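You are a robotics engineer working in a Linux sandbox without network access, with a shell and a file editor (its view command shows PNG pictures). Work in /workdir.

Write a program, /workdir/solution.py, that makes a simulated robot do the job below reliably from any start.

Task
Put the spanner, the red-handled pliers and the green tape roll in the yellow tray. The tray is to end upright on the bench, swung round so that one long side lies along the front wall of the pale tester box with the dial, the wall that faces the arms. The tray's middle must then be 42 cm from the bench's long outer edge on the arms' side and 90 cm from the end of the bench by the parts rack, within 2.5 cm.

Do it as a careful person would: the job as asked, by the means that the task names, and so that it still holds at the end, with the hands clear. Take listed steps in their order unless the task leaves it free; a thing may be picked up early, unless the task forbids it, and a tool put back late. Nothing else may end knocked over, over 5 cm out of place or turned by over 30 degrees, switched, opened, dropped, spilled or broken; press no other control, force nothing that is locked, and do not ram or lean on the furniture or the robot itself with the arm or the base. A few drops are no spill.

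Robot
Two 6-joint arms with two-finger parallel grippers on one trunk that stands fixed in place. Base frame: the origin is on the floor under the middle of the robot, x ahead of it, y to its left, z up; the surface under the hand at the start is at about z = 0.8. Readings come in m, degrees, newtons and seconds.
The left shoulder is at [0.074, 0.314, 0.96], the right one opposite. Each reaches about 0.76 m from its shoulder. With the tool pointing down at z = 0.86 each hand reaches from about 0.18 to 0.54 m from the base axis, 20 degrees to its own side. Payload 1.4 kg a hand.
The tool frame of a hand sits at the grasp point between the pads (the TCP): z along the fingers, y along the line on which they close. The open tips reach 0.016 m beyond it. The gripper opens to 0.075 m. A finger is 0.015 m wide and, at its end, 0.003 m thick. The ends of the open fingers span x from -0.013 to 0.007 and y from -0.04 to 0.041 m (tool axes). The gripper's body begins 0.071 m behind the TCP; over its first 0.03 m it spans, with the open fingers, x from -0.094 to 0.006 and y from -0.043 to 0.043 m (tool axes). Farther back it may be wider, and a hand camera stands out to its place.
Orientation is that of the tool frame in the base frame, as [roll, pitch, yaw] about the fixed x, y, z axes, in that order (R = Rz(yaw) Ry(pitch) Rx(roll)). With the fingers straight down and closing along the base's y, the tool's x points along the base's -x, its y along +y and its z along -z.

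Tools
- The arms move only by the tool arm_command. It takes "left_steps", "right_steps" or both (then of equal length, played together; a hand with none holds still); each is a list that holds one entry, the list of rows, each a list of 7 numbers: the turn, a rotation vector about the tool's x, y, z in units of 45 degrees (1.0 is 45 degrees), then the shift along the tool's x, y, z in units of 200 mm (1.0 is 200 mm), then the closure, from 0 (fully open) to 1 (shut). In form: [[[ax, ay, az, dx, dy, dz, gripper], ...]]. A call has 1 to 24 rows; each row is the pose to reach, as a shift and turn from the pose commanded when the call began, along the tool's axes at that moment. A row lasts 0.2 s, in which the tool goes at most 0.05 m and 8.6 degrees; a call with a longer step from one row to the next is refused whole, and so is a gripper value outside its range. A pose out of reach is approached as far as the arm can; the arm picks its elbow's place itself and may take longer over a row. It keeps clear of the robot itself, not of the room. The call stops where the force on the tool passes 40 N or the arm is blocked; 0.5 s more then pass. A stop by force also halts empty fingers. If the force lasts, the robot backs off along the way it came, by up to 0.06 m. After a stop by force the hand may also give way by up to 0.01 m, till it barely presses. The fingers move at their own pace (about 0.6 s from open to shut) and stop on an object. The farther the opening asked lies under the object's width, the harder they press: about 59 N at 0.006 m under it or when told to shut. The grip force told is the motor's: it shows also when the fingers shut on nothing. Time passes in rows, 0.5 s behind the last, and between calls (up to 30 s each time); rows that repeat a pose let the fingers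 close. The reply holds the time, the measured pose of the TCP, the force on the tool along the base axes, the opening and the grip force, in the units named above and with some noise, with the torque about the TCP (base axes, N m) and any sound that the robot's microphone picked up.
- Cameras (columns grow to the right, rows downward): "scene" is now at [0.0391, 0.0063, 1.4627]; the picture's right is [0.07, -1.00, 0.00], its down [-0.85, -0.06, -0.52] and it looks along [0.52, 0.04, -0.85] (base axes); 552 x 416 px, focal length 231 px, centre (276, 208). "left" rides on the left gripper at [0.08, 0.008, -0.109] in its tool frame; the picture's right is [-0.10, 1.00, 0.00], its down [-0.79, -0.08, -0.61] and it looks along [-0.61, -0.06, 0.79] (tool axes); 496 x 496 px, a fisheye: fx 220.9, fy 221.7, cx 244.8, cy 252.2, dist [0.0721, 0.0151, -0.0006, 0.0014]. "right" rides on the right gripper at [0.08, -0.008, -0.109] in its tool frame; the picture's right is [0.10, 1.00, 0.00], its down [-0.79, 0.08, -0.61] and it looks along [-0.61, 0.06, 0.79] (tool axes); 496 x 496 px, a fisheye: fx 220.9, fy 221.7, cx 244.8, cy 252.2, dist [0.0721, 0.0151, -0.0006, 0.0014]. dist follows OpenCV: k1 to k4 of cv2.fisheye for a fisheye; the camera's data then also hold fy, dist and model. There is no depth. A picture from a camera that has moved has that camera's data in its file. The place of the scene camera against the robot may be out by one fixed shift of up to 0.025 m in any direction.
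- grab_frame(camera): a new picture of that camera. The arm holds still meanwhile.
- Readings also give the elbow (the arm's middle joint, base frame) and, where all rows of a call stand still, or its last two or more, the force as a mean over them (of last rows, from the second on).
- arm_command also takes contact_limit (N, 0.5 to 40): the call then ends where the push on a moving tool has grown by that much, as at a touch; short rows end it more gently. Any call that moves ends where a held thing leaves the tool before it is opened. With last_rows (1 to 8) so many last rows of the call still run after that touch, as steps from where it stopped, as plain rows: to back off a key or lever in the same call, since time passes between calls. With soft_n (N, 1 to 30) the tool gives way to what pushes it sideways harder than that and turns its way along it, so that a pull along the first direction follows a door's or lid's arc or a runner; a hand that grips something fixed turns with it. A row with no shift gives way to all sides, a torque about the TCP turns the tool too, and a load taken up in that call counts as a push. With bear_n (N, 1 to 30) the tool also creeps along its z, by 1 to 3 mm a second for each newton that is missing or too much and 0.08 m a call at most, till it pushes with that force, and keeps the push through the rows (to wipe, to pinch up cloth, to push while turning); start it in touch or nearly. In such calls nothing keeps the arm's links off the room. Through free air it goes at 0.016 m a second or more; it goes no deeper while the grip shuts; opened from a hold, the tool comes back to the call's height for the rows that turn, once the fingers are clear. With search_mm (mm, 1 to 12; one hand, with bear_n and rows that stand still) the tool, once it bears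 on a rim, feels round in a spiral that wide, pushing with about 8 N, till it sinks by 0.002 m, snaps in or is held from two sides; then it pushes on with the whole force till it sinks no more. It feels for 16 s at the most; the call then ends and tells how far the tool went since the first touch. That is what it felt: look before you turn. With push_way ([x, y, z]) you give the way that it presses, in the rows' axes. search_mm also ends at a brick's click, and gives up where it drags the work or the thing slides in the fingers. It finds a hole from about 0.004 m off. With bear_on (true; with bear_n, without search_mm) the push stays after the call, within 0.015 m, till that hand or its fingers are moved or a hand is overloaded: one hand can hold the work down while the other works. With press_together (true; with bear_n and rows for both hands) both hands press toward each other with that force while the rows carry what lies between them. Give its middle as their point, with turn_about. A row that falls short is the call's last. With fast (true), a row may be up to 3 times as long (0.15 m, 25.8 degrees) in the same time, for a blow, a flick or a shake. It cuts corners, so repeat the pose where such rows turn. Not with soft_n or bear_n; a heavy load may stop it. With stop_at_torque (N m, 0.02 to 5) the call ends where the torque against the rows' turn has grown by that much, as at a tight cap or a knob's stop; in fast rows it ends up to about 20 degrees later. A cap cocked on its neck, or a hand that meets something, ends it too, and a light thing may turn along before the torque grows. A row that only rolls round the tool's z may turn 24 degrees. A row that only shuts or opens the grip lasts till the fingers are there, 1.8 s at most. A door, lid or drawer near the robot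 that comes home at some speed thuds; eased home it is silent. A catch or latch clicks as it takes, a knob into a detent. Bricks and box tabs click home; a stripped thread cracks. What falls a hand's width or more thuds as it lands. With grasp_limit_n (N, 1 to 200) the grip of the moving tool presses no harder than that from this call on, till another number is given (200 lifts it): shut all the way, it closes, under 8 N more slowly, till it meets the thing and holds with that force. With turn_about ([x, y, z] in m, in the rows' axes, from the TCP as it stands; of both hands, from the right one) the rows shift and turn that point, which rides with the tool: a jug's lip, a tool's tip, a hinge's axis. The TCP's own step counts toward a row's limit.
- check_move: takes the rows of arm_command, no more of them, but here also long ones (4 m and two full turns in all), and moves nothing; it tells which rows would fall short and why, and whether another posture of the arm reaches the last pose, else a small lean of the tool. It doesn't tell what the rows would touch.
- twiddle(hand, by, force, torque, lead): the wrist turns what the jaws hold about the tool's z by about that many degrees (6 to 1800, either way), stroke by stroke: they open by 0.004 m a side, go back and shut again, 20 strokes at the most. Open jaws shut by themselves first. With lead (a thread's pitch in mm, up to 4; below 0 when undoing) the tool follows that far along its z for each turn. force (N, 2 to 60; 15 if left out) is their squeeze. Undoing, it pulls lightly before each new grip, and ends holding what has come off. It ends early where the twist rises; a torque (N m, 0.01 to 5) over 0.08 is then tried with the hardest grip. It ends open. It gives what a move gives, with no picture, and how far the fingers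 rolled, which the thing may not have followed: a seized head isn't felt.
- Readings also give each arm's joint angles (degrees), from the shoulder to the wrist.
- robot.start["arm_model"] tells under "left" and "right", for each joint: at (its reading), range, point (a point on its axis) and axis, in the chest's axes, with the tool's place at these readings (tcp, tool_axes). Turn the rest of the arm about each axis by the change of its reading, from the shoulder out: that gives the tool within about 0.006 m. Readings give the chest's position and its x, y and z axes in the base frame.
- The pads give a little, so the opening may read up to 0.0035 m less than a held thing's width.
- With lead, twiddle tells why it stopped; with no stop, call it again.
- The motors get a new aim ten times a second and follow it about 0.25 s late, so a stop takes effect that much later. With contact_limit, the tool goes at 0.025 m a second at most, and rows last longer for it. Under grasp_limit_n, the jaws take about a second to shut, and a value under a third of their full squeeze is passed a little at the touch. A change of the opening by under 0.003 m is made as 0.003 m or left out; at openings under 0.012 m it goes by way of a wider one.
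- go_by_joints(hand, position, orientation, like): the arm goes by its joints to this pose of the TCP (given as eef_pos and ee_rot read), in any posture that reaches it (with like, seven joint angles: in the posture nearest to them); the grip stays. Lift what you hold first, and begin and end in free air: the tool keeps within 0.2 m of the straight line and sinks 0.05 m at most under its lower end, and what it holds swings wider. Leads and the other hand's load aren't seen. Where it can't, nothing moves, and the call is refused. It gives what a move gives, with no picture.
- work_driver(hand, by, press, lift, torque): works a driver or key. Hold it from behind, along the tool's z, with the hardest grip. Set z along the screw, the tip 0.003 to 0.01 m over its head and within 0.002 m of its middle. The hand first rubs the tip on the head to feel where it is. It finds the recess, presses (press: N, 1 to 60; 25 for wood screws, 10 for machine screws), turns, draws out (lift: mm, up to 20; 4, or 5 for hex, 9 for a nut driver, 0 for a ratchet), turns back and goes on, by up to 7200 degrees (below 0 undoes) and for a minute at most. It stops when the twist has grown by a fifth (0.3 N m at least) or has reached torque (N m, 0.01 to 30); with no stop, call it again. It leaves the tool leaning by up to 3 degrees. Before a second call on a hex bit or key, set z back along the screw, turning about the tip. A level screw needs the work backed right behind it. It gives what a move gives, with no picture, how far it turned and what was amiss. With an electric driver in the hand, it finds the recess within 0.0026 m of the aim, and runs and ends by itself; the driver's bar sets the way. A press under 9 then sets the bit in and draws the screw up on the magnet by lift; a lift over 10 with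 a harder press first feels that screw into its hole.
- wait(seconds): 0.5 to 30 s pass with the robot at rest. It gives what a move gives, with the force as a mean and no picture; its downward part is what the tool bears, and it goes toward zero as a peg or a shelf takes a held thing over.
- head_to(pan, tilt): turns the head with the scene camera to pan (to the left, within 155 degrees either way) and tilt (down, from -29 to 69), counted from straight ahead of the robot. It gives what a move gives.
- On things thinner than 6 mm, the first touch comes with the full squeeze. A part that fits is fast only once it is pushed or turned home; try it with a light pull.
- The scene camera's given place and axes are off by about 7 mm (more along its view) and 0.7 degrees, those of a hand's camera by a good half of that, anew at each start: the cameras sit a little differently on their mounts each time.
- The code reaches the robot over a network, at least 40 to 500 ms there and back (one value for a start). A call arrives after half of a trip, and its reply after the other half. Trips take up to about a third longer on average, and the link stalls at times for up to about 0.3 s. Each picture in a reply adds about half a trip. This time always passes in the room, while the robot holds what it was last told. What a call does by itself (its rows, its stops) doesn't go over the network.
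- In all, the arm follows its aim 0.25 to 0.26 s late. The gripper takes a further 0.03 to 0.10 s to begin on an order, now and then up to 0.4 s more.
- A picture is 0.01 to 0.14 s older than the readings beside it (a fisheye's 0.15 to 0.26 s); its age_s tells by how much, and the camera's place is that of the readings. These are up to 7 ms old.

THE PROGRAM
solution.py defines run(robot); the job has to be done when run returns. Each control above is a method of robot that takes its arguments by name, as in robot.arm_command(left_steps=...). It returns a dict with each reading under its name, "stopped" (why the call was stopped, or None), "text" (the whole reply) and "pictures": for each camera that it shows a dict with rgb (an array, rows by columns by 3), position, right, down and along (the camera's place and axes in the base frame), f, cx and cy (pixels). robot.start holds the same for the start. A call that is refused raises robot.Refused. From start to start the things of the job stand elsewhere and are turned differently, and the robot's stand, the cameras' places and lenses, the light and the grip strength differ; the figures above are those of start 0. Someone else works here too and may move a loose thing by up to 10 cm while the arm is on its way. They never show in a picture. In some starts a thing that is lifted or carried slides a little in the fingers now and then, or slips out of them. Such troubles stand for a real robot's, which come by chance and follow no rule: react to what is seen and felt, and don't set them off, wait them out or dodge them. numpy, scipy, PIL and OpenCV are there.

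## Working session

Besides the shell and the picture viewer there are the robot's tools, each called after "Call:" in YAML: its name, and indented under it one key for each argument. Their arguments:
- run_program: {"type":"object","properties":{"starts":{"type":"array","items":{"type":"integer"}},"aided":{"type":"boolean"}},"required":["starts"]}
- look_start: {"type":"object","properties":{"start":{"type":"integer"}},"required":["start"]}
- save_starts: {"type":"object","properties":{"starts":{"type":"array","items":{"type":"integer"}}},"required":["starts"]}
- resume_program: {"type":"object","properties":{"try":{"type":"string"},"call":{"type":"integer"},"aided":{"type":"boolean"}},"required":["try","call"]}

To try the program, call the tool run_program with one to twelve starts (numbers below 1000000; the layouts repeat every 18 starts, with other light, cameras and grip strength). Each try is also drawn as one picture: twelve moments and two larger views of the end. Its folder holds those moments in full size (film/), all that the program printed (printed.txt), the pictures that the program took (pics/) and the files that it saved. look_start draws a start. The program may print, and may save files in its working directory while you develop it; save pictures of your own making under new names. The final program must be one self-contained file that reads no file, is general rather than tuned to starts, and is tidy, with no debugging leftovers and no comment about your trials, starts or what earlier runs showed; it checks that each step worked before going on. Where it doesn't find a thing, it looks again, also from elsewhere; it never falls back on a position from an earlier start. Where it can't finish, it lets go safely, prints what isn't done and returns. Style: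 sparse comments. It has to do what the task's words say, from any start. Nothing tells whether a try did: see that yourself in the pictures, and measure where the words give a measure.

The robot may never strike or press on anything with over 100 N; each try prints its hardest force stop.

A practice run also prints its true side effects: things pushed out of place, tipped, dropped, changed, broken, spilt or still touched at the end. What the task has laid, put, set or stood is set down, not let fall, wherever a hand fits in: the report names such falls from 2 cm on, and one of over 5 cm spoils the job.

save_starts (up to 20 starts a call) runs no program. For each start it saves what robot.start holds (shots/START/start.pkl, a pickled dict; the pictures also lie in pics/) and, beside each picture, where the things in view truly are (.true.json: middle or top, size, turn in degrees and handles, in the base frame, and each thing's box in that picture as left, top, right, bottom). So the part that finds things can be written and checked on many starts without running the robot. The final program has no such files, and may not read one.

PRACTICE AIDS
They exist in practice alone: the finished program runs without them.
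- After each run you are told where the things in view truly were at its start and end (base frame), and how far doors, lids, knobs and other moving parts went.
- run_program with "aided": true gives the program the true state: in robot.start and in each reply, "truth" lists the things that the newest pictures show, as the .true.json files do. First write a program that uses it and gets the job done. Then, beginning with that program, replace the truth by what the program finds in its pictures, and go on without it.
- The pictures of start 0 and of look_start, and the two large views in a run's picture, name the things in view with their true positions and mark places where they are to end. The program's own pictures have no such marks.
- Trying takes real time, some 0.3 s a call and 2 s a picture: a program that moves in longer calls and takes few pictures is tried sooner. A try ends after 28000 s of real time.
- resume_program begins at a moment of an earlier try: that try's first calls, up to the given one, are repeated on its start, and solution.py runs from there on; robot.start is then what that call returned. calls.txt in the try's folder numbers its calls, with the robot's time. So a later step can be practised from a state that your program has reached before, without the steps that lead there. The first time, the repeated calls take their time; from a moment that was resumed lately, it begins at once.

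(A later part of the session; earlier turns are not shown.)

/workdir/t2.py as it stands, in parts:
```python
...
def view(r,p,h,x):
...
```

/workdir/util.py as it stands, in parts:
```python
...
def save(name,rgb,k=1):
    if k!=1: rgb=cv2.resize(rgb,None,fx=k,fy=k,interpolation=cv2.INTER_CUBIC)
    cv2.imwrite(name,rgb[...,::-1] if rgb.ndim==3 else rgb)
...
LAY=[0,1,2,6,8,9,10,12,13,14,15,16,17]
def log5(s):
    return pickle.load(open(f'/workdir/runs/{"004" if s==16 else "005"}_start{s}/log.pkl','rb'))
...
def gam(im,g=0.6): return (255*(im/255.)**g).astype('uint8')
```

View /workdir/v/a.png

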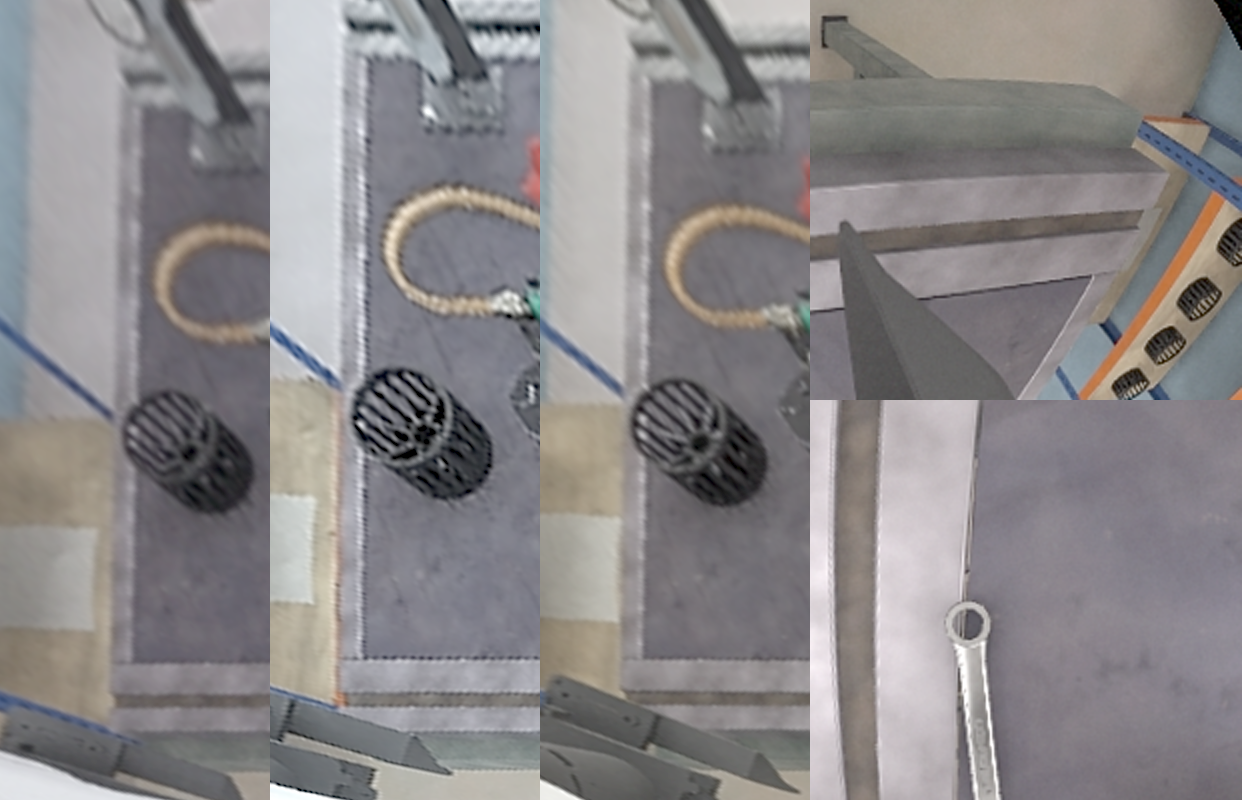

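```bash
cd /workdir; cat > src/a_head.py <<'E'
"""Load spanner, pliers and tape roll into the yellow tray, then slide the tray up to the tester box."""
from dataclasses import dataclass

import cv2
import numpy as np
from scipy import ndimage, optimize
from scipy.spatial.transform import Rotation

rad = np.radians
UP = np.array([0.0, 0.0, 1.0])

BENCH_Z = 0.8
GOAL_FROM_EDGE, GOAL_FROM_END = 0.42, 0.90
EDGE_BEYOND_MAT, END_BEYOND_MAT = 0.122, 0.04
TRAY_RIM, TRAY_FOOT, TRAY_HEIGHT, TRAY_FLOOR = np.array([0.14, 0.10]), np.array([0.13, 0.09]), 0.09, 0.004


class Trouble(Exception):
    """A step did not work."""


def turn(axis, angle):
    c, s = np.cos(angle), np.sin(angle)
    i, j = (axis + 1) % 3, (axis + 2) % 3
    R = np.zeros(np.shape(angle) + (3, 3))
    R[..., axis, axis] = 1
    R[..., i, i], R[..., i, j], R[..., j, i], R[..., j, j] = c, -s, s, c
    return R


def unit(v):
    return v / np.linalg.norm(v, axis=-1, keepdims=True)


def wrap(angle, period=2 * np.pi):
    return (angle + period / 2) % period - period / 2


def mesh(*axes):
    return np.stack(np.meshgrid(*axes, indexing="ij"), -1)


@dataclass
class Place:
    """Where something lies on the bench: its middle and the direction of its length."""
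    x: float
    y: float
    yaw: float = 0.0

    @property
    def foot(self):
        return np.array([self.x, self.y, BENCH_Z])

    def to_base(self, points):
        return np.asarray(points) @ turn(2, self.yaw).T + self.foot

    def to_own(self, points):
        return (np.asarray(points) - self.foot) @ turn(2, self.yaw)

    def gap(self, other):
        return np.hypot(self.x - other.x, self.y - other.y)


E
cat > src/b_view.py <<'E'
class View:
    """A picture with its camera; the rows of axes are right, down and along."""

    def __init__(self, picture):
        self.rgb = np.asarray(picture["rgb"], np.float32)[..., :3]
        self.eye = np.array(picture["position"], float)
        axes = np.array([picture[k] for k in ("right", "down", "along")], float)
        self.axes = Rotation.from_matrix(axes).as_matrix()
        self.focal = np.array([picture["f"], picture.get("fy", picture["f"])])
        self.centre = np.array([picture["cx"], picture["cy"]]) - 0.5
        self.dist = picture["dist"] if picture.get("model") == "fisheye" else None

    def _radius(self, angle):
        if self.dist is None:
            return np.tan(np.minimum(angle, 1.5))
        return angle * np.polyval([*self.dist[::-1], 1], angle**2)

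    def pixels(self, points):
        c = (points - self.eye) @ self.axes.T
        off = np.hypot(c[..., 0], c[..., 1]) + 1e-9
        return self.centre + self.focal * c[..., :2] * (self._radius(np.arctan2(off, c[..., 2])) / off)[..., None]

    def rays(self, pixels):
        d = (pixels - self.centre) / self.focal
        radius, table = np.linalg.norm(d, axis=-1, keepdims=True) + 1e-9, np.linspace(0, 1.5, 1500)
        angle = np.interp(radius, self._radius(table), table)
        return np.concatenate([d / radius * np.sin(angle), np.cos(angle)], -1) @ self.axes

    def covers(self, pixels):
        inside = np.all((pixels > 2) & (pixels < np.array(self.rgb.shape[1::-1]) - 3), axis=-1)
        return inside if self.dist is None else inside & (np.linalg.norm(pixels - self.centre, axis=-1) < 250)

    def flat(self, image, points):
        """The image resampled on a grid of points in the room."""
        return sample(image, self.pixels(points))

    def grey(self):
        return np.log(self.rgb.mean(2) + 8)

    def colour(self, name):
        """How far each pixel stands out in that colour, in grey levels."""
        r, g, b = np.moveaxis(self.rgb, 2, 0)
        return {"yellow": np.minimum(r, 1.5 * g) - b - 0.3 * np.maximum(r - 1.5 * g, 0),
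                "red": r - 2 * g + np.minimum(g, b), "green": g - np.maximum(r, b)}[name]

    def purity(self, name):
        return self.colour(name) / (self.rgb.max(2) + 20)


def sample(image, pixels):
    pixels = pixels.astype(np.float32)
    return cv2.remap(image, pixels[..., 0], pixels[..., 1], cv2.INTER_LINEAR, borderMode=cv2.BORDER_REPLICATE)


def peak(profiles):
    """Position (between samples) and height of the maximum along the last axis."""
    k = np.clip(np.argmax(profiles, -1), 1, profiles.shape[-1] - 2)[..., None]
    a, b, c = (np.take_along_axis(profiles, k + d, -1)[..., 0] for d in (-1, 0, 1))
    return k[..., 0] + np.clip(0.5 * (c - a) / np.maximum(2 * b - a - c, 1e-9), -1, 1), b


def bench_grid(xs, ys, height=0.0):
    return mesh(xs, ys, [BENCH_Z + height])[:, :, 0]


def first_border(view, start, heading, reach, along):
    """The first long, straight step from dark to pale on the bench plane, going from start in that heading."""
    out, grey = np.arange(*reach, 0.002), view.grey()
    best = None
    for slant in rad(np.arange(-6, 6.1, 0.5)):
        frame = Place(*start, heading + slant)
        slope = ndimage.gaussian_filter1d(view.flat(grey, frame.to_base(mesh(out, along, [0.0])[:, :, 0])), 2, 0, order=1)
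        profile = np.median(slope, 1)
        score = np.sum(np.maximum(profile, 0)**3)
        if best is None or score > best[0]:
            best = score, frame, slope, profile
    _, frame, slope, profile = best
    if profile.max() < 0.015:
        raise Trouble("no border of the bench top in sight")
    k = np.argmax(profile > 0.45 * profile.max())
    k = max(k + np.argmax(profile[k:k + 6]), 5)
    at, strength = peak(slope[k - 5:k + 6].T)
    good = (strength > 0.5 * profile[k]) & (strength < 2.5 * profile[k])
    offset = out[k - 5] + 0.002 * at[good]
    line = optimize.least_squares(lambda c: np.polyval(c, along[good]) - offset, [0, out[k]], loss="cauchy", f_scale=0.001).x
    ends = along[[0, -1]]
    return frame.to_base(np.c_[np.polyval(line, ends), ends, [0, 0]])


def tray_outline(eye):
    """Points and directions along the tray's silhouette, in its own frame, as seen from eye."""
    signs = np.array([[1, 1], [-1, 1], [-1, -1], [1, -1]])
    rim, foot = np.c_[signs * TRAY_RIM, np.full(4, TRAY_HEIGHT)], np.c_[signs * TRAY_FOOT, np.zeros(4)]
    facing = [np.cross(foot[(k + 1) % 4] - foot[k], rim[k] - foot[k]) @ (eye - foot[k]) > 0 for k in range(4)]
    edges = []
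    for k in range(4):
        level = foot if facing[k] else rim
        edges.append((level[k], level[(k + 1) % 4]))
        if facing[k] != facing[k - 1]:
            edges.append((rim[k], foot[k]) if facing[k] else (foot[k], rim[k]))
    points, ways = [], []
    for a, b in edges:
        s = np.arange(0.018, np.linalg.norm(b - a) - 0.017, 0.004)[:, None]
        points.append(a + s * unit(b - a))
        ways.append(np.tile(unit(b - a), (len(s), 1)))
    return np.vstack(points), np.vstack(ways)


def fit_tray(view, guess, spread, reach=0.03, hidden=None):
    """Fit the tray's outline; spread tells how far its height and tilt may seem off. Returns foot, axes, support."""
    yellow, pure = view.colour("yellow"), view.purity("yellow")
    x = np.zeros(6)

    def pose(x):
        return guess.foot + x[:3], Rotation.from_rotvec(x[3:]).as_matrix() @ turn(2, guess.yaw)

    for width in reach * np.array([1, 1, 0.6, 0.35, 0.2, 0.2]):
        foot, R = pose(x)
        points, ways = tray_outline((view.eye - foot) @ R)
        at = view.pixels(foot + points @ R.T)
        tangent = view.pixels(foot + (points + 1e-3 * ways) @ R.T) - at
        normal = unit(tangent) @ np.array([[0, 1], [-1, 0]])
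        span = max(3.0, width * np.median(np.linalg.norm(tangent, axis=1)) / 1e-3)
        steps = np.arange(-span, span + 0.1, 0.5)
        across = at[:, None] + steps[:, None] * normal[:, None]
        fall = -ndimage.gaussian_filter1d(sample(yellow, across), 1.5, 1, order=1)
        beyond = sample(pure, across + 3 * normal[:, None])
        index, strength = peak(fall * (beyond < 0.33))
        found = at + (steps[0] + 0.5 * index)[:, None] * normal
        good = (strength > 2.5) & view.covers(found) & (sample(pure, (found - 2 * normal)[None])[0] > 0.35)
        if hidden is not None:
            good &= sample(hidden, found[None])[0] < 0.5
        if good.sum() < 15:
            return foot, R, 0.0

        def misfit(x):
            foot, R = pose(x)
            off = np.sum((view.pixels(foot + points[good] @ R.T) - found[good]) * normal[good], 1)
            return np.r_[np.arcsinh(off / (0.12 * span)), x / np.r_[0.05, 0.05, spread[0], spread[1], spread[1], 0.2]]

        x = optimize.least_squares(misfit, x, x_scale=0.01).x
    close = abs(misfit(x)[:-6]) < np.arcsinh(max(1.0, 0.2 * span) / (0.12 * span))
    return *pose(x), close.sum() / len(points)


def spot_tray(view):
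    """A first guess at the tray's place from its yellow patch."""
    xs, ys = np.arange(0.15, 1.05, 0.003), np.arange(-0.6, 0.7, 0.003)
    mask = view.flat(view.purity("yellow"), bench_grid(xs, ys, TRAY_HEIGHT / 2)) > 0.42
    labels, count = ndimage.label(ndimage.binary_opening(mask, iterations=4))
    if not count:
        return None
    cells = np.argwhere(labels == 1 + np.argmax(np.bincount(labels.ravel())[1:]))
    (i, j), (a, b), angle = cv2.minAreaRect(cells.astype(np.float32))
    if len(cells) * 0.003**2 < 0.025:
        return None
    return Place(xs[0] + 0.003 * i, ys[0] + 0.003 * j, wrap(rad(angle + (90 if b > a else 0)) + np.pi / 2, np.pi) - np.pi / 2)


def heading(R):
    return np.arctan2(R[1, 0] - R[0, 1], R[0, 0] + R[1, 1])


E
cat > t3.py <<'E'
from util import *
exec(open('src/a_head.py').read()+open('src/b_view.py').read())
np.set_printoptions(precision=4,suppress=True,linewidth=200)
import sys
def borders(v,t):
    st=(t.x,t.y)
    near=first_border(v,(t.x,t.y+0.2),np.pi,(-0.1,0.35),np.arange(-0.55,0.55,0.004))
    n=near[:,0].mean()
    far=first_border(v,(n,t.y+0.2),0,(0.55,1.0),np.arange(-0.55,0.55,0.004))
    end=first_border(v,(n,t.y),np.pi/2,(0.55,1.2),np.arange(-(far[:,0].mean()-n)+0.03,-0.03,0.003))
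    return near,far,end
def level(v,lines):
    n1,n2,n3=(unit(np.cross(*(l-v.eye))) for l in lines)
    d1=unit(np.cross(n1,n2)); d2=unit(np.cross(n3,d1)); up=np.cross(d1,d2); up*=np.sign(up[2])
    return Rotation.from_rotvec(np.cross(up,UP)).as_matrix()
if __name__=='__main__':
  for s in LAY:
    e=log5(s)[1]; v=View(e['pic']); t=spot_tray(v); o=off(s)
    L=borders(v,t); C=level(v,L); v.axes=v.axes@C.T
    f,R,q=fit_tray(v,t,(0.05,1e-5)); t=Place(f[0],f[1],heading(R))
    f,R,q=fit_tray(v,t,(0.05,1e-5),0.015); dz=BENCH_Z-f[2]; v.eye[2]+=dz
    near,far,end=borders(v,t)
    yaw=np.arctan2(*(near[0]-near[1])[1::-1])-np.pi/2
    B=Place(f[0],f[1],yaw)
    print(s,np.degrees(Rotation.from_matrix(C).as_rotvec()[:2]).round(2),'dz %.4f q %.2f'%(dz,q),'tray err',f[:2]-o-[.52,.02],'yaw %.2f bench %.2f rel %.2f'%(np.degrees(heading(R)),np.degrees(yaw),np.degrees(heading(R)-yaw)),'near %.4f far %.4f end %.4f'%(B.to_own(near)[:,0].mean()+.52,B.to_own(far)[:,0].mean()+.52,B.to_own(end)[:,1].mean()+.02))
E
time python3 t3.py
```

```text
0 [ 0.31 -0.97] dz 0.0297 q 1.00 tray err [ 0.0272 -0.0048] yaw -64.46 bench 0.05 rel -64.51 near 0.3932 far 1.1837 end 0.8844
1 [ 0.39 -0.86] dz -0.0046 q 1.00 tray err [0.013  0.0037] yaw -65.16 bench -0.51 rel -64.66 near 0.3923 far 1.1856 end 0.8896
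2 [-0.1   0.29] dz 0.0033 q 1.00 tray err [0.0232 0.0118] yaw -64.33 bench 0.30 rel -64.63 near 0.3925 far 1.1838 end 0.8869
6 [-0.7  -0.13] dz 0.0063 q 1.00 tray err [ 0.0139 -0.004 ] yaw -64.87 bench -0.10 rel -64.77 near 0.3913 far 1.1850 end 0.8921
8 [0.15 0.06] dz -0.0058 q 1.00 tray err [0.0254 0.011 ] yaw -64.46 bench 0.21 rel -64.67 near 0.3915 far 1.1841 end 0.8904
9 [0.45 0.69] dz 0.0084 q 1.00 tray err [0.0013 0.0024] yaw -64.32 bench 0.48 rel -64.80 near 0.3929 far 1.1842 end 0.8866
10 [ 0.14 -0.04] dz -0.0056 q 0.99 tray err [-0.0137  0.0007] yaw -64.59 bench 0.02 rel -64.61 near 0.3922 far 1.1825 end 0.8848
12 [-0.34 -0.42] dz 0.0031 q 1.00 tray err [ 0.0078 -0.0166] yaw -64.68 bench 0.06 rel -64.74 near 0.3908 far 1.1871 end 0.8946
13 [-0.43 -0.77] dz 0.0066 q 0.99 tray err [ 0.0178 -0.0129] yaw -64.52 bench 0.25 rel -64.77 near 0.3919 far 1.1847 end 0.8902
14 [-0.2   0.74] dz -0.0056 q 1.00 tray err [ 0.0076 -0.0022] yaw -65.41 bench -0.66 rel -64.75 near 0.3913 far 1.1862 end 0.8916
15 [ 0.26 -0.34] dz 0.0172 q 0.98 tray err [0.0075 0.0163] yaw -64.77 bench -0.47 rel -64.31 near 0.3942 far 1.1822 end 0.8808
16 [-0.05 -0.66] dz -0.0064 q 0.82 tray err [-0.007  -0.0125] yaw -65.10 bench -0.37 rel -64.73 near 0.3935 far 1.1859 end 0.8851
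17 [0.47 0.2 ] dz 0.0119 q 1.00 tray err [ 0.0224 -0.0082] yaw -64.88 bench -0.13 rel -64.75 near 0.3917 far 1.1838 end 0.8904
real	0m25.611s
user	0m23.159s
sys	0m2.477s
```

```bash
cd /workdir; cat > t4.py <<'E'
from util import *
exec(open('src/a_head.py').read()+open('src/b_view.py').read())
np.set_printoptions(precision=4,suppress=True,linewidth=200)
data=[]
for s in LAY:
    for e in log5(s):
        if e['tag']=='tray':
            t=[x for x in e['truth'] if x['name']=='parts tray'][0]
            v=View(e['pic']); g=Place(*t['centre'][:2],rad(t['yaw']))
            f,R,q=fit_tray(v,g,(0.02,0.1))
            h=e['cam']; p=np.array(e['now'][h+'_eef_pos'])
            pT=(p-f)@R; ptrue=g.to_base(pT)
            rot=Rotation.from_matrix(turn(2,g.yaw)@R.T).as_rotvec()
            print(s,h,'q %.2f'%q,'tcp true-read',ptrue-p,'rot',np.degrees(rot).round(1))
            data.append((v,f,R,q))
# fit dims
obs=[]
for v,f,R,q in data:
    if q<0.5: continue
    pts,ways=tray_outline((v.eye-f)@R); at=v.pixels(f+pts@R.T); n=unit(v.pixels(f+(pts+1e-3*ways)@R.T)-at)@np.array([[0,1],[-1,0]])
    steps=np.arange(-8,8.1,.5); fall=-ndimage.gaussian_filter1d(sample(v.colour('yellow'),at[:,None]+steps[:,None]*n[:,None]),1.5,1,order=1)
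    i,st=peak(fall); fo=at+(steps[0]+.5*i)[:,None]*n; ok=(st>2.5)&v.covers(fo)
    obs.append((v,f,R,pts[ok],n[ok],fo[ok]))
def res(x):
    out=[]
    for k,(v,f,R,pts,n,fo) in enumerate(obs):
        w=pts[:,2:]/0.09; old=TRAY_FOOT*(1-w)+TRAY_RIM*w; new=x[:2]*(1-w)+np.array([x[2],x[3]])*w
        P=np.c_[pts[:,:2]/old*new,pts[:,2]]; y=x[4+6*k:10+6*k]
        out.append(np.sum((v.pixels(f+y[:3]+P@(Rotation.from_rotvec(y[3:]).as_matrix()@R).T)-fo)*n,1))
    return np.concatenate(out)
r=optimize.least_squares(res,np.r_[TRAY_FOOT,TRAY_RIM,np.zeros(6*len(obs))],loss='cauchy',f_scale=0.5,x_scale=0.01,max_nfev=40)
print(r.x[:4],np.median(abs(r.fun)))
E
time python3 t4.py
```

```text
0 left q 0.76 tcp true-read [ 0.     -0.0111 -0.0057] rot [-2.7 -5.7  1.4]
0 right q 0.66 tcp true-read [-0.0043 -0.0079 -0.0009] rot [0.6 0.4 4.5]
1 left q 0.55 tcp true-read [ 0.0043  0.0094 -0.002 ] rot [-0.1  0.7  2.5]
1 right q 0.53 tcp true-read [ 0.0034 -0.0194 -0.0067] rot [-2.3  1.5  4.3]
2 left q 0.59 tcp true-read [ 0.0007 -0.0086 -0.0008] rot [-0.9 -3.8  0.8]
2 right q 0.68 tcp true-read [-0.0051  0.0019 -0.0059] rot [ 0.8 -3.6  2.2]
6 left q 0.54 tcp true-read [ 0.0024  0.008  -0.0036] rot [ 0.4 -1.3 -1. ]
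6 right q 0.38 tcp true-read [-0.0459  0.0323 -0.0169] rot [-14.  -10.9 -12.5]
8 left q 0.54 tcp true-read [ 0.0044 -0.0024  0.0015] rot [-1.2  0.1  0.2]
8 right q 0.70 tcp true-read [-0.0045 -0.0002 -0.0016] rot [ 1.5 -4.3 -2.4]
9 left q 0.63 tcp true-read [-0.0024 -0.0079 -0.0014] rot [-0.6 -4.1 -0.8]
9 right q 0.42 tcp true-read [-0.0329  0.0108 -0.0004] rot [-9.1 -4.8 -5.2]
10 left q 0.48 tcp true-read [-0.0118 -0.0118 -0.0081] rot [ 3.6 -4.7  2.9]
10 right q 0.66 tcp true-read [-0.0086 -0.0142 -0.003 ] rot [-0.9  2.9 -4. ]
12 left q 0.64 tcp true-read [-0.0033 -0.0057 -0.0033] rot [-3.2 -2.8  2. ]
12 right q 0.46 tcp true-read [-0.0229  0.0089 -0.0004] rot [-3.  -3.  -2.4]
13 left q 0.50 tcp true-read [ 0.0014  0.0071 -0.0021] rot [ 0.7  0.7 -0.5]
13 right q 0.67 tcp true-read [-0.0075 -0.0114 -0.0037] rot [-0.9  0.7 -1.5]
14 left q 0.51 tcp true-read [0.002  0.0037 0.0002] rot [ 0.1 -0.4 -1.2]
14 right q 0.65 tcp true-read [ 0.0007 -0.0021 -0.0074] rot [ 0.8 -1.   2.2]
15 left q 0.51 tcp true-read [-0.0034  0.007   0.0047] rot [ 0.7  2.3 -2.3]
15 right q 0.68 tcp true-read [-0.0062 -0.0032  0.0021] rot [ 0.  -1.6 -1.1]
16 left q 0.64 tcp true-read [-0.0101 -0.0061  0.0011] rot [-0.9 -3.4  2.7]
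16 right q 0.53 tcp true-read [-0.0041 -0.0145 -0.0087] rot [ 1.7  3.3 -0.6]
17 left q 0.52 tcp true-read [-0.0042  0.0102 -0.001 ] rot [-0.5  1.2  3.2]
17 right q 0.51 tcp true-read [-0.0094  0.0025 -0.0037] rot [-3.  -3.  -4.7]
[0.1217 0.0858 0.1365 0.097 ] 0.14677866509228643
real	0m19.113s
user	0m25.596s
sys	0m0.379s
```

```bash
cd /workdir; sed -i 's/np.array(\[0.13, 0.09\])/np.array([0.125, 0.088])/' src/a_head.py; python3 t3.py | cut -c1-170; cat > t5.py <<'E'
from util import *
exec(open('src/a_head.py').read()+open('src/b_view.py').read())
rows=[]
for tag,name,h in(('spanner_lo','spanner',0.005),('pliers_hi','pliers',0.01),('tape_hi','insulating tape',0.019)):
  ims=[]
  for s in (0,8,15):
    e=[e for e in log5(s) if e['tag']==tag][0]; t=[x for x in e['truth'] if x['name']==name][0]
    v=View(e['pic']); g=Place(*t['centre'][:2],rad(t['yaw'])); res=0.0004
    P=mesh(np.arange(0.05,-0.05,-res),np.arange(-0.11,0.11,res),[h])[:,:,0][...,[1,0,2]]
    im=gam(v.flat(v.rgb,g.to_base(P)),0.8)
    for k in range(25,550,50): im[::4,k]=(0,255,255)
    for k in range(25,250,50): im[k,::4]=(0,255,255)
    im[125,::2]=(255,255,0); im[::2,275]=(255,255,0)
    ims.append(im[:250,:550])
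  rows.append(np.hstack(ims))
save('v/a.png',np.vstack(rows))
E
python3 t5.py
```

```text
0 [ 0.31 -0.97] dz 0.0231 q 1.00 tray err [ 0.0206 -0.0033] yaw -64.68 bench 0.05 rel -64.73 near 0.3964 far 1.1796 end 0.8752
1 [ 0.39 -0.86] dz -0.0093 q 1.00 tray err [0.0078 0.0044] yaw -65.45 bench -0.50 rel -64.95 near 0.3950 far 1.1827 end 0.8828
2 [-0.1   0.29] dz -0.0040 q 1.00 tray err [0.0161 0.0142] yaw -64.33 bench 0.30 rel -64.63 near 0.3961 far 1.1790 end 0.8759
6 [-0.7  -0.13] dz -0.0009 q 1.00 tray err [ 0.007  -0.0014] yaw -64.90 bench -0.10 rel -64.80 near 0.3950 far 1.1802 end 0.8811
8 [0.15 0.06] dz -0.0107 q 1.00 tray err [0.0199 0.0118] yaw -64.70 bench 0.22 rel -64.91 near 0.3943 far 1.1813 end 0.8832
9 [0.45 0.69] dz 0.0012 q 1.00 tray err [-0.0054  0.0048] yaw -64.35 bench 0.48 rel -64.83 near 0.3964 far 1.1793 end 0.8758
10 [ 0.14 -0.04] dz -0.0089 q 1.00 tray err [-0.0173  0.0004] yaw -64.72 bench 0.02 rel -64.74 near 0.3942 far 1.1807 end 0.8808
12 [-0.34 -0.42] dz -0.0044 q 1.00 tray err [ 0.0007 -0.0137] yaw -64.65 bench 0.06 rel -64.71 near 0.3946 far 1.1820 end 0.8830
13 [-0.43 -0.77] dz -0.0011 q 1.00 tray err [ 0.0105 -0.0101] yaw -64.50 bench 0.25 rel -64.75 near 0.3957 far 1.1797 end 0.8785
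14 [-0.2   0.74] dz -0.0129 q 1.00 tray err [0.0008 0.0004] yaw -65.42 bench -0.66 rel -64.76 near 0.3949 far 1.1812 end 0.8805
15 [ 0.26 -0.34] dz 0.0144 q 1.00 tray err [0.0045 0.0158] yaw -65.12 bench -0.47 rel -64.66 near 0.3957 far 1.1806 end 0.8779
16 [-0.05 -0.66] dz -0.0118 q 1.00 tray err [-0.0121 -0.0118] yaw -65.11 bench -0.38 rel -64.73 near 0.3962 far 1.1824 end 0.8774
17 [0.47 0.2 ] dz 0.0043 q 1.00 tray err [ 0.0152 -0.0055] yaw -64.87 bench -0.13 rel -64.74 near 0.3953 far 1.1789 end 0.8791
```

View /workdir/v/a.png

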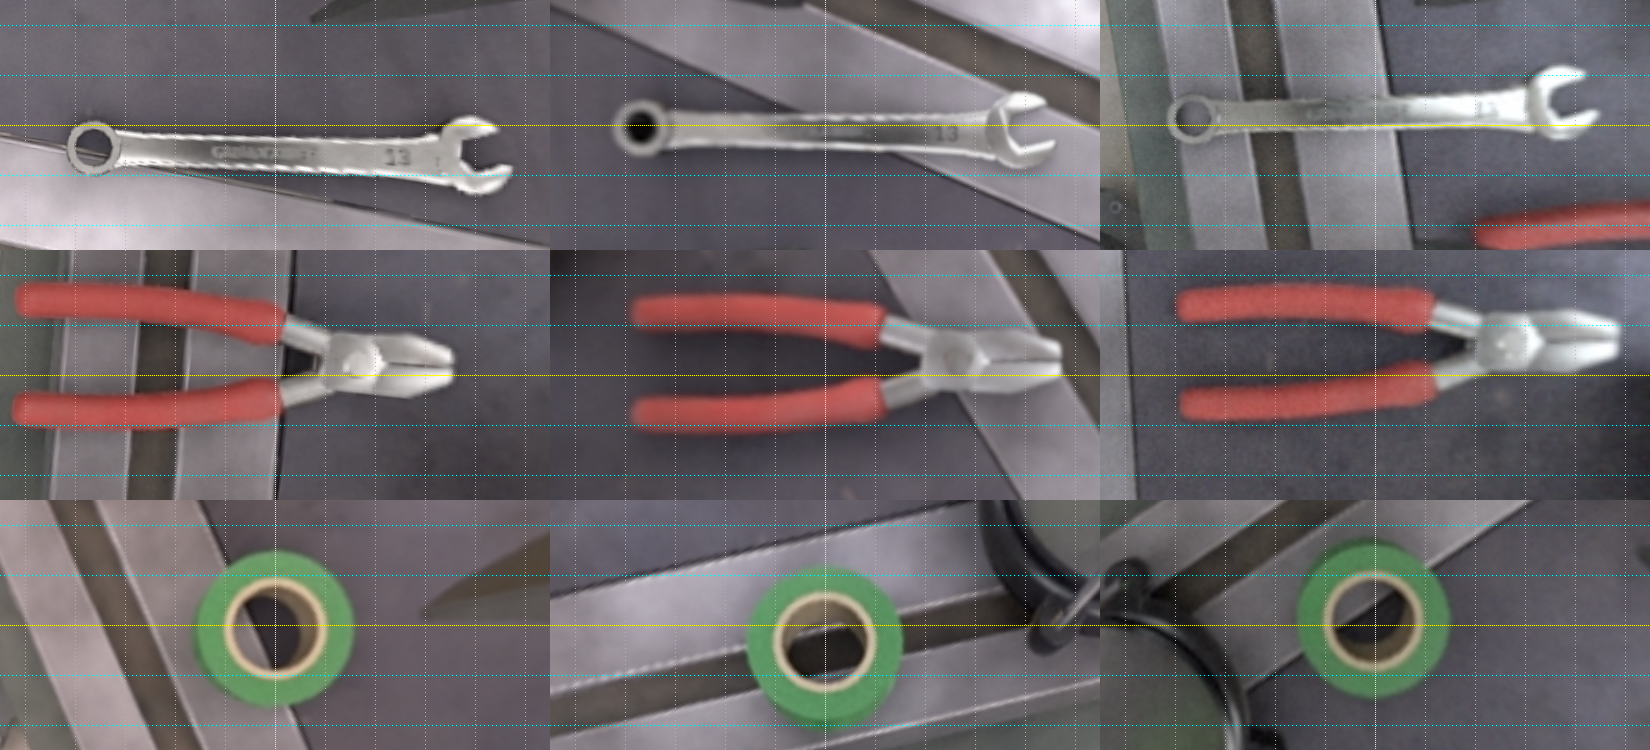

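```bash
cd /workdir; python3 - <<'E'
s=open('src/a_head.py').read()
s=s.replace("0.122, 0.04","0.118, 0.03")
s=s.replace('''    yaw: float = 0.0
''','''    yaw: float = 0.0
    z: float = BENCH_Z
''').replace("[self.x, self.y, BENCH_Z]","[self.x, self.y, self.z]")
s=s.replace('''def mesh(*axes):
    return np.stack(np.meshgrid(*axes, indexing="ij"), -1)
''','''def mesh(*axes):
    return np.stack(np.meshgrid(*axes, indexing="ij"), -1)


def plane(xs, ys, z):
    return mesh(xs, ys, [z])[:, :, 0]


def heading(R):
    return np.arctan2(R[1, 0] - R[0, 1], R[0, 0] + R[1, 1])
''')
open('src/a_head.py','w').write(s)
E
cat > src/b_view.py <<'E'
# ---------------------------------------------------------------- shapes

class Outline:
    """The rim of a coloured patch, with outward normals; drop leads down to the foot of a wall of the same colour."""

    def __init__(self, colour, points, normals, drop=None, weights=None):
        self.colour, self.points, self.normals = colour, points, normals
        self.drop = np.zeros_like(points) if drop is None else drop
        self.weights = np.ones(len(points)) if weights is None else weights
        self.level = points[0, 2]

    def seen_from(self, eye):
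        wall = np.cross(np.cross(UP, self.normals), -self.drop)
        return self.points + self.drop * (np.sum(wall * (eye - self.points), 1) > 0)[:, None]


def trace(strokes, level):
    """Rim points and normals of round-ended strokes (path, radius, whether it adds or cuts)."""
    res, half = 0.0002, 550
    mask = np.zeros((2 * half, 2 * half), np.uint8)
    for path, radius, adds in strokes:
        path = np.round(np.array(path + path[-1:])[:, ::-1] / res + half).astype(np.int32)
        cv2.polylines(mask, [path], False, int(adds), round(2 * radius / res))
    rim = np.vstack([c[::10, 0, ::-1] for c in cv2.findContours(mask, cv2.RETR_LIST, cv2.CHAIN_APPROX_NONE)[0]])
    slope = np.stack([ndimage.gaussian_filter(mask * 1.0, 6, order=o)[tuple(rim.T)] for o in ((1, 0), (0, 1))], 1)
    return np.c_[(rim - half) * res, np.full(len(rim), level)], np.c_[-unit(slope), np.zeros(len(rim))]


def spanner_outline():
    points, normals = trace([([(-0.076, 0)], 0.0108, True), ([(-0.064, 0), (0.064, 0)], 0.007, True),
                             ([(0.074, 0)], 0.0148, True), ([(-0.076, 0)], 0.0075, False),
                             ([(0.077, 0), (0.1, 0)], 0.007, False)], 0.005)
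    return Outline("pale", points, normals, weights=np.where(abs(points[:, 0]) > 0.062, 1.5, 1.0))


def pliers_outline():
    handle = [(-0.08, 0.0215), (-0.05, 0.022), (-0.02, 0.019), (0.012, 0.013)]
    return Outline("red", *trace([([(x, side * y) for x, y in handle], 0.007, True) for side in (1, -1)], 0.008))


def tape_outline():
    points, normals = trace([([(0, 0)], 0.031, True), ([(0, 0)], 0.02, False)], 0.019)
    return Outline("green", points, normals, -0.019 * UP * (np.hypot(*points.T[:2]) > 0.025)[:, None])


def tray_outline():
    points, normals = [], []
    for out in np.array([[1.0, 0], [0, 1], [-1, 0], [0, -1]]):
        half = abs(out[::-1]) @ TRAY_RIM - 0.016
        for s in np.arange(-half, half + 1e-6, 0.004):
            points.append([*(out * TRAY_RIM + s * out[::-1]), TRAY_HEIGHT])
            normals.append([*out, 0])
    points = np.array(points)
    return Outline("yellow", points, np.array(normals), points * [*(TRAY_FOOT / TRAY_RIM - 1), -1])


# ---------------------------------------------------------------- pictures

def sample(image, pixels):
    pixels = pixels.astype(np.float32)
    return cv2.remap(image, pixels[..., 0], pixels[..., 1], cv2.INTER_LINEAR, borderMode=cv2.BORDER_REPLICATE)


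def peak(profiles):
    """Position (between samples) and height of the maximum along the last axis."""
    k = np.clip(np.argmax(profiles, -1), 1, profiles.shape[-1] - 2)[..., None]
    a, b, c = (np.take_along_axis(profiles, k + d, -1)[..., 0] for d in (-1, 0, 1))
    return k[..., 0] + np.clip(0.5 * (c - a) / np.maximum(2 * b - a - c, 1e-9), -1, 1), b


class View:
    """A picture with its camera; the rows of axes are right, down and along."""

    def __init__(self, picture):
        self.rgb = np.asarray(picture["rgb"], np.float32)[..., :3]
        self.eye = np.array(picture["position"], float)
        self.axes = Rotation.from_matrix([picture[k] for k in ("right", "down", "along")]).as_matrix()
        self.focal = np.array([picture["f"], picture.get("fy", picture["f"])])
        self.centre = np.array([picture["cx"], picture["cy"]]) - 0.5
        self.dist = picture["dist"] if picture.get("model") == "fisheye" else None
        self.clear = np.zeros(self.rgb.shape[:2], np.float32)
        self.clear[3:-3, 3:-3] = 1
        if self.dist is not None:
            self.clear[np.linalg.norm(mesh(*map(np.arange, self.clear.shape)) - self.centre[::-1], axis=-1) > 250] = 0

    def _radius(self, angle):
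        if self.dist is None:
            return np.tan(np.minimum(angle, 1.5))
        return angle * np.polyval([*self.dist[::-1], 1], angle**2)

    def pixels(self, points):
        c = (points - self.eye) @ self.axes.T
        off = np.hypot(c[..., 0], c[..., 1]) + 1e-9
        return self.centre + self.focal * c[..., :2] * (self._radius(np.arctan2(off, c[..., 2])) / off)[..., None]

    def rays(self, pixels):
        d = (pixels - self.centre) / self.focal
        radius, table = np.linalg.norm(d, axis=-1, keepdims=True) + 1e-9, np.linspace(0, 1.5, 1500)
        angle = np.interp(radius, self._radius(table), table)
        return np.concatenate([d / radius * np.sin(angle), np.cos(angle)], -1) @ self.axes

    def onto(self, points, z):
        """Where the lines of sight through the points meet that height."""
        return self.eye + (points - self.eye) * (z - self.eye[2]) / np.minimum(points[..., 2:] - self.eye[2], -1e-3)

    def hide(self, points, margin):
        """Leave out what a convex body with these corners covers."""
        hull = cv2.convexHull(np.clip(self.pixels(points), -2000, 2000).astype(np.int32))
        cv2.fillPoly(self.clear, [hull], 0)
        cv2.polylines(self.clear, [hull], True, 0, 2 * margin)

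    def tint(self, colour):
        """How far each pixel stands out in a colour: in grey levels, and as a share of its brightness."""
        r, g, b = np.moveaxis(self.rgb, 2, 0)
        if colour == "pale":
            return (r + g + b) / 3, 0.6 * np.log((r + g + b) / 3 + 8)
        levels = {"yellow": np.minimum(r, 1.5 * g) - b - 0.3 * np.maximum(r - 1.5 * g, 0),
                  "red": r - 2 * g + np.minimum(g, b), "green": 2 * (g - np.maximum(r, b))}[colour]
        share = levels / (self.rgb.max(2) + 20)
        return np.maximum(levels, 0), np.clip(share, 0.2 if colour == "yellow" else 0.1, 0.5)

    def search(self, outline, about, extent, yaws):
        """The place within extent of about where the picture's edges follow the outline best, and how well."""
        res, size = 0.002, int(np.hypot(*outline.points.T[:2]).max() / 0.002) + 30
        xs, ys = (res * np.arange(-int(e / res) - size, int(e / res) + size + 1) for e in extent)
        frame = Place(about.x, about.y, 0.0, about.z)
        at = self.pixels(frame.to_base(plane(xs, ys, outline.level)))
        flat = sample(cv2.GaussianBlur(self.tint(outline.colour)[1], (0, 0), 0.6 if self.dist is None else 1.0), at)
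        gx, gy = (ndimage.gaussian_filter(flat, 0.8, order=o) for o in ((1, 0), (0, 1)))
        g = (gx + 1j * gy) / np.sqrt(gx**2 + gy**2 + 0.02**2) * (sample(self.clear, at) > 0.99)
        field = np.dstack([g.real, g.imag, (g * g).real, (g * g).imag]).astype(np.float32)
        best = None, -1.0
        for yaw in yaws:
            place = Place(about.x, about.y, yaw, about.z)
            points = self.onto(place.to_base(outline.seen_from(place.to_own(self.eye))), about.z + outline.level)
            cells = np.clip(np.round(frame.to_own(points)[:, :2] / res).astype(int) + size, 0, 2 * size)
            n = -(outline.normals[:, 0] + 1j * outline.normals[:, 1]) * np.exp(1j * yaw)
            kernel = np.zeros((2 * size + 1, 2 * size + 1, 4), np.float32)
            np.add.at(kernel, tuple(cells.T), np.c_[n.real, n.imag, 0.5 * (n * n).real, 0.5 * (n * n).imag] * outline.weights[:, None])
            _, score, _, (j, i) = cv2.minMaxLoc(cv2.matchTemplate(field, kernel, cv2.TM_CCORR) / (1.5 * outline.weights.sum()))
            if score > best[1]:
                best = Place(about.x + xs[i + size], about.y + ys[j + size], wrap(yaw), about.z), score
        return best

    def fit(self, outline, guess, reach, height=1e-5, tilt=1e-5):
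        """Fit an outline's pose to the edges, its height and tilt within the given spreads.

        Returns its foot, its axes and the share of the outline that the picture bears out."""
        levels, share = self.tint(outline.colour)
        spread = np.array([0.03, 0.03, height, tilt, tilt, 0.15])

        def pose(x):
            x = x * spread
            return guess.foot + x[:3], Rotation.from_rotvec(x[3:]).as_matrix() @ turn(2, guess.yaw)

        x = np.zeros(6)
        for width in reach * np.array([1, 1, 0.6, 0.35, 0.2]):
            foot, R = pose(x)
            points = outline.seen_from((self.eye - foot) @ R)
            at = self.pixels(foot + points @ R.T)
            way = self.pixels(foot + (points + 1e-3 * np.cross(UP, outline.normals)) @ R.T) - at
            normal = unit(way) @ [[0, 1], [-1, 0]]
            span = max(2.5, width * np.median(np.linalg.norm(way, axis=1)) / 1e-3)
            steps = np.arange(-span, span + 0.1, 0.5)
            across = at[:, None] + steps[:, None] * normal[:, None]
            fall = -ndimage.gaussian_filter1d(sample(levels, across), 1.5, 1, order=1)
            if outline.colour != "pale":
                fall *= sample(share, across + 3 * normal[:, None]) < 0.33
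            index, strength = peak(fall)
            found = at + (steps[0] + 0.5 * index)[:, None] * normal
            good = (strength > 2) & (sample(self.clear, found[None])[0] > 0.99)
            if outline.colour != "pale":
                good &= sample(share, (found - 1.5 * normal)[None])[0] > 0.3
            if good.sum() < 15:
                return foot, R, 0.0

            def offsets(x):
                foot, R = pose(x)
                return np.sum((self.pixels(foot + points[good] @ R.T) - found[good]) * normal[good], 1)

            x = optimize.least_squares(lambda x: np.r_[0.3 * np.arcsinh(offsets(x) / (0.12 * span)), x], x).x
        return *pose(x), np.sum(abs(offsets(x)) < 1.5) / len(points)

    def border(self, start, way, reach, along):
        """Two points on the first long, straight step from dark to pale on the bench top, going that way from start."""
        out, grey = np.arange(*reach, 0.002), self.tint("pale")[1]

        def steps(slant):
            frame = Place(*start, way + slant)
            slope = ndimage.gaussian_filter1d(sample(grey, self.pixels(frame.to_base(plane(out, along, 0)))), 2, 0, order=1)
            return frame, slope, np.median(slope, 1)

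        frame, slope, profile = max(map(steps, rad(np.arange(-6, 6.1, 0.5))), key=lambda s: np.sum(np.maximum(s[2], 0)**3))
        if profile.max() < 0.009:
            raise Trouble("a border of the bench top is not in sight")
        k = np.argmax(profile > 0.45 * profile.max())
        k = np.clip(k + np.argmax(profile[k:k + 6]), 5, len(out) - 6)
        at, strength = peak(slope[k - 5:k + 6].T)
        good = (strength > 0.5 * profile[k]) & (strength < 2.5 * profile[k])
        offset = out[k - 5] + 0.002 * at[good]
        line = optimize.least_squares(lambda c: np.polyval(c, along[good]) - offset, [0, out[k]], loss="cauchy", f_scale=0.001).x
        return frame.to_base(np.c_[np.polyval(line, along[[0, -1]]), along[[0, -1]], [0, 0]])


E
cat > t6.py <<'E'
from util import *
import time
exec(open('src/a_head.py').read()+open('src/b_view.py').read())
np.set_printoptions(precision=4,suppress=True,linewidth=200)
O={'spanner':spanner_outline(),'pliers':pliers_outline(),'insulating tape':tape_outline(),'parts tray':tray_outline()}
def tp(e,n):
    t=[x for x in e['truth'] if x['name']==n]
    if not t: return None
    t=t[0]; g=Place(*t['centre'][:2],rad(t['yaw']))
    if n=='pliers': g=Place(*g.to_base([0,0.008,0])[:2],g.yaw)
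    return g
if __name__=='__main__':
  print({k:len(o.points) for k,o in O.items()})
  for s in LAY:
    e=log5(s)[0]; v=View(e['pic']); out=[]; t0=time.time()
    for n,o in O.items():
        g=tp(e,n); yaws=rad(np.arange(0,360 if n!='parts tray' else 180,5)) if n!='insulating tape' else [0]
        p,sc=v.search(o,Place(0.47,0.12),(0.25,0.62),yaws)
        f,R,q=v.fit(o,p,0.006)
        v2=View(e['pic']); b=mesh([-.1,.1],[-.03,.03],[0]).reshape(-1,3)
        if n!='parts tray': v2.hide(p.to_base(b if n!='insulating tape' else b*[.35,1.1,1]),2); p2,sc2=v2.search(o,Place(0.47,0.12),(0.25,0.62),yaws)
        else: sc2=0
        out.append('%s %.2f/%.2f q%.2f d(%3.0f %3.0f %4.0f)'%(n[:3],sc,sc2,q,*(1000*(f-g.foot)[:2]),np.degrees(wrap(heading(R)-g.yaw)) if n!='insulating tape' else 0))
    print(s,' | '.join(out),'%.0fs'%(time.time()-t0))
E
python3 t6.py
```

```text
{'spanner': 222, 'pliers': 224, 'insulating tape': 145, 'parts tray': 212}
0 spa 0.58/0.46 q0.91 d(-12 -30   -0) | pli 0.88/0.10 q1.00 d( -8 -23    0) | ins 0.82/0.06 q1.00 d( -9  -1    0) | par 0.53/0.00 q0.50 d( -9 -14  180) 17s
1 spa 0.74/0.51 q0.96 d(  6  10   -0) | pli 0.93/0.09 q1.00 d(  2   9    0) | ins 0.87/0.12 q1.00 d( -1   3    0) | par 0.72/0.00 q1.00 d(  2   6  179) 14s
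2 spa 0.76/0.47 q0.99 d( 21  12    1) | pli 0.90/0.10 q1.00 d( 19  12    0) | ins 0.88/0.12 q1.00 d( 24   8    0) | par 0.87/0.00 q1.00 d( 22  13 -180) 17s
6 spa 0.63/0.48 q0.95 d( 14  18   -0) | pli 0.86/0.19 q1.00 d(  9  11    0) | ins 0.86/0.08 q1.00 d(  5   7    0) | par 0.85/0.00 q1.00 d(  8   8  180) 13s
8 spa 0.58/0.54 q0.95 d( 25  16    0) | pli 0.72/0.18 q0.97 d( 27  12    1) | ins 0.84/0.10 q1.00 d( 27   0    0) | par 0.71/0.00 q0.84 d( 31   6 -180) 14s
9 spa 0.68/0.49 q0.97 d( -7  -9   -0) | pli 0.86/0.19 q1.00 d( -6  -6    0) | ins 0.81/0.08 q1.00 d(  2  -9    0) | par 0.84/0.00 q1.00 d( -2  -3 -179) 15s
10 spa 0.52/0.49 q0.74 d(-19   4    3) | pli 0.88/0.09 q1.00 d(-16   6    1) | ins 0.89/0.12 q1.00 d(-15  -4    0) | par 0.85/0.00 q1.00 d(-13   4 -180) 15s
12 spa 0.54/0.54 q0.91 d( -2  -3   -1) | pli 0.90/0.12 q1.00 d( -1  -4    0) | ins 0.86/0.08 q1.00 d( -3 -10    0) | par 0.84/0.00 q1.00 d( -1  -8  180) 17s
13 spa 0.62/0.55 q0.98 d(  6  -5    0) | pli 0.74/0.21 q0.96 d(  2  -7   -1) | ins 0.83/0.14 q1.00 d(  1  -5    0) | par 0.88/0.00 q1.00 d(  1  -6  180) 13s
14 spa 0.78/0.53 q0.95 d( 23  18   -1) | pli 0.87/0.14 q1.00 d( 25   8   -0) | ins 0.84/0.16 q1.00 d( 20 -10    0) | par 0.78/0.00 q0.80 d( 21   3  179) 17s
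15 spa 0.54/0.50 q0.78 d(109 -89 -163) | pli 0.85/0.11 q1.00 d(-12   2   -1) | ins 0.84/0.21 q1.00 d(-12  16    0) | par 0.89/0.00 q0.83 d(-10   9  180) 18s
16 spa 0.78/0.53 q0.99 d(-12  -3   -1) | pli 0.62/0.20 q0.79 d( 61  -5 -174) | ins 0.85/0.08 q1.00 d(-16 -11    0) | par 0.78/0.00 q1.00 d(-14  -7  179) 13s
17 spa 0.68/0.50 q0.95 d( 13 -16   -0) | pli 0.86/0.17 q1.00 d( 11 -16   -0) | ins 0.83/0.12 q1.00 d( 13 -14    0) | par 0.84/0.00 q1.00 d( 12 -12  180) 14s
```

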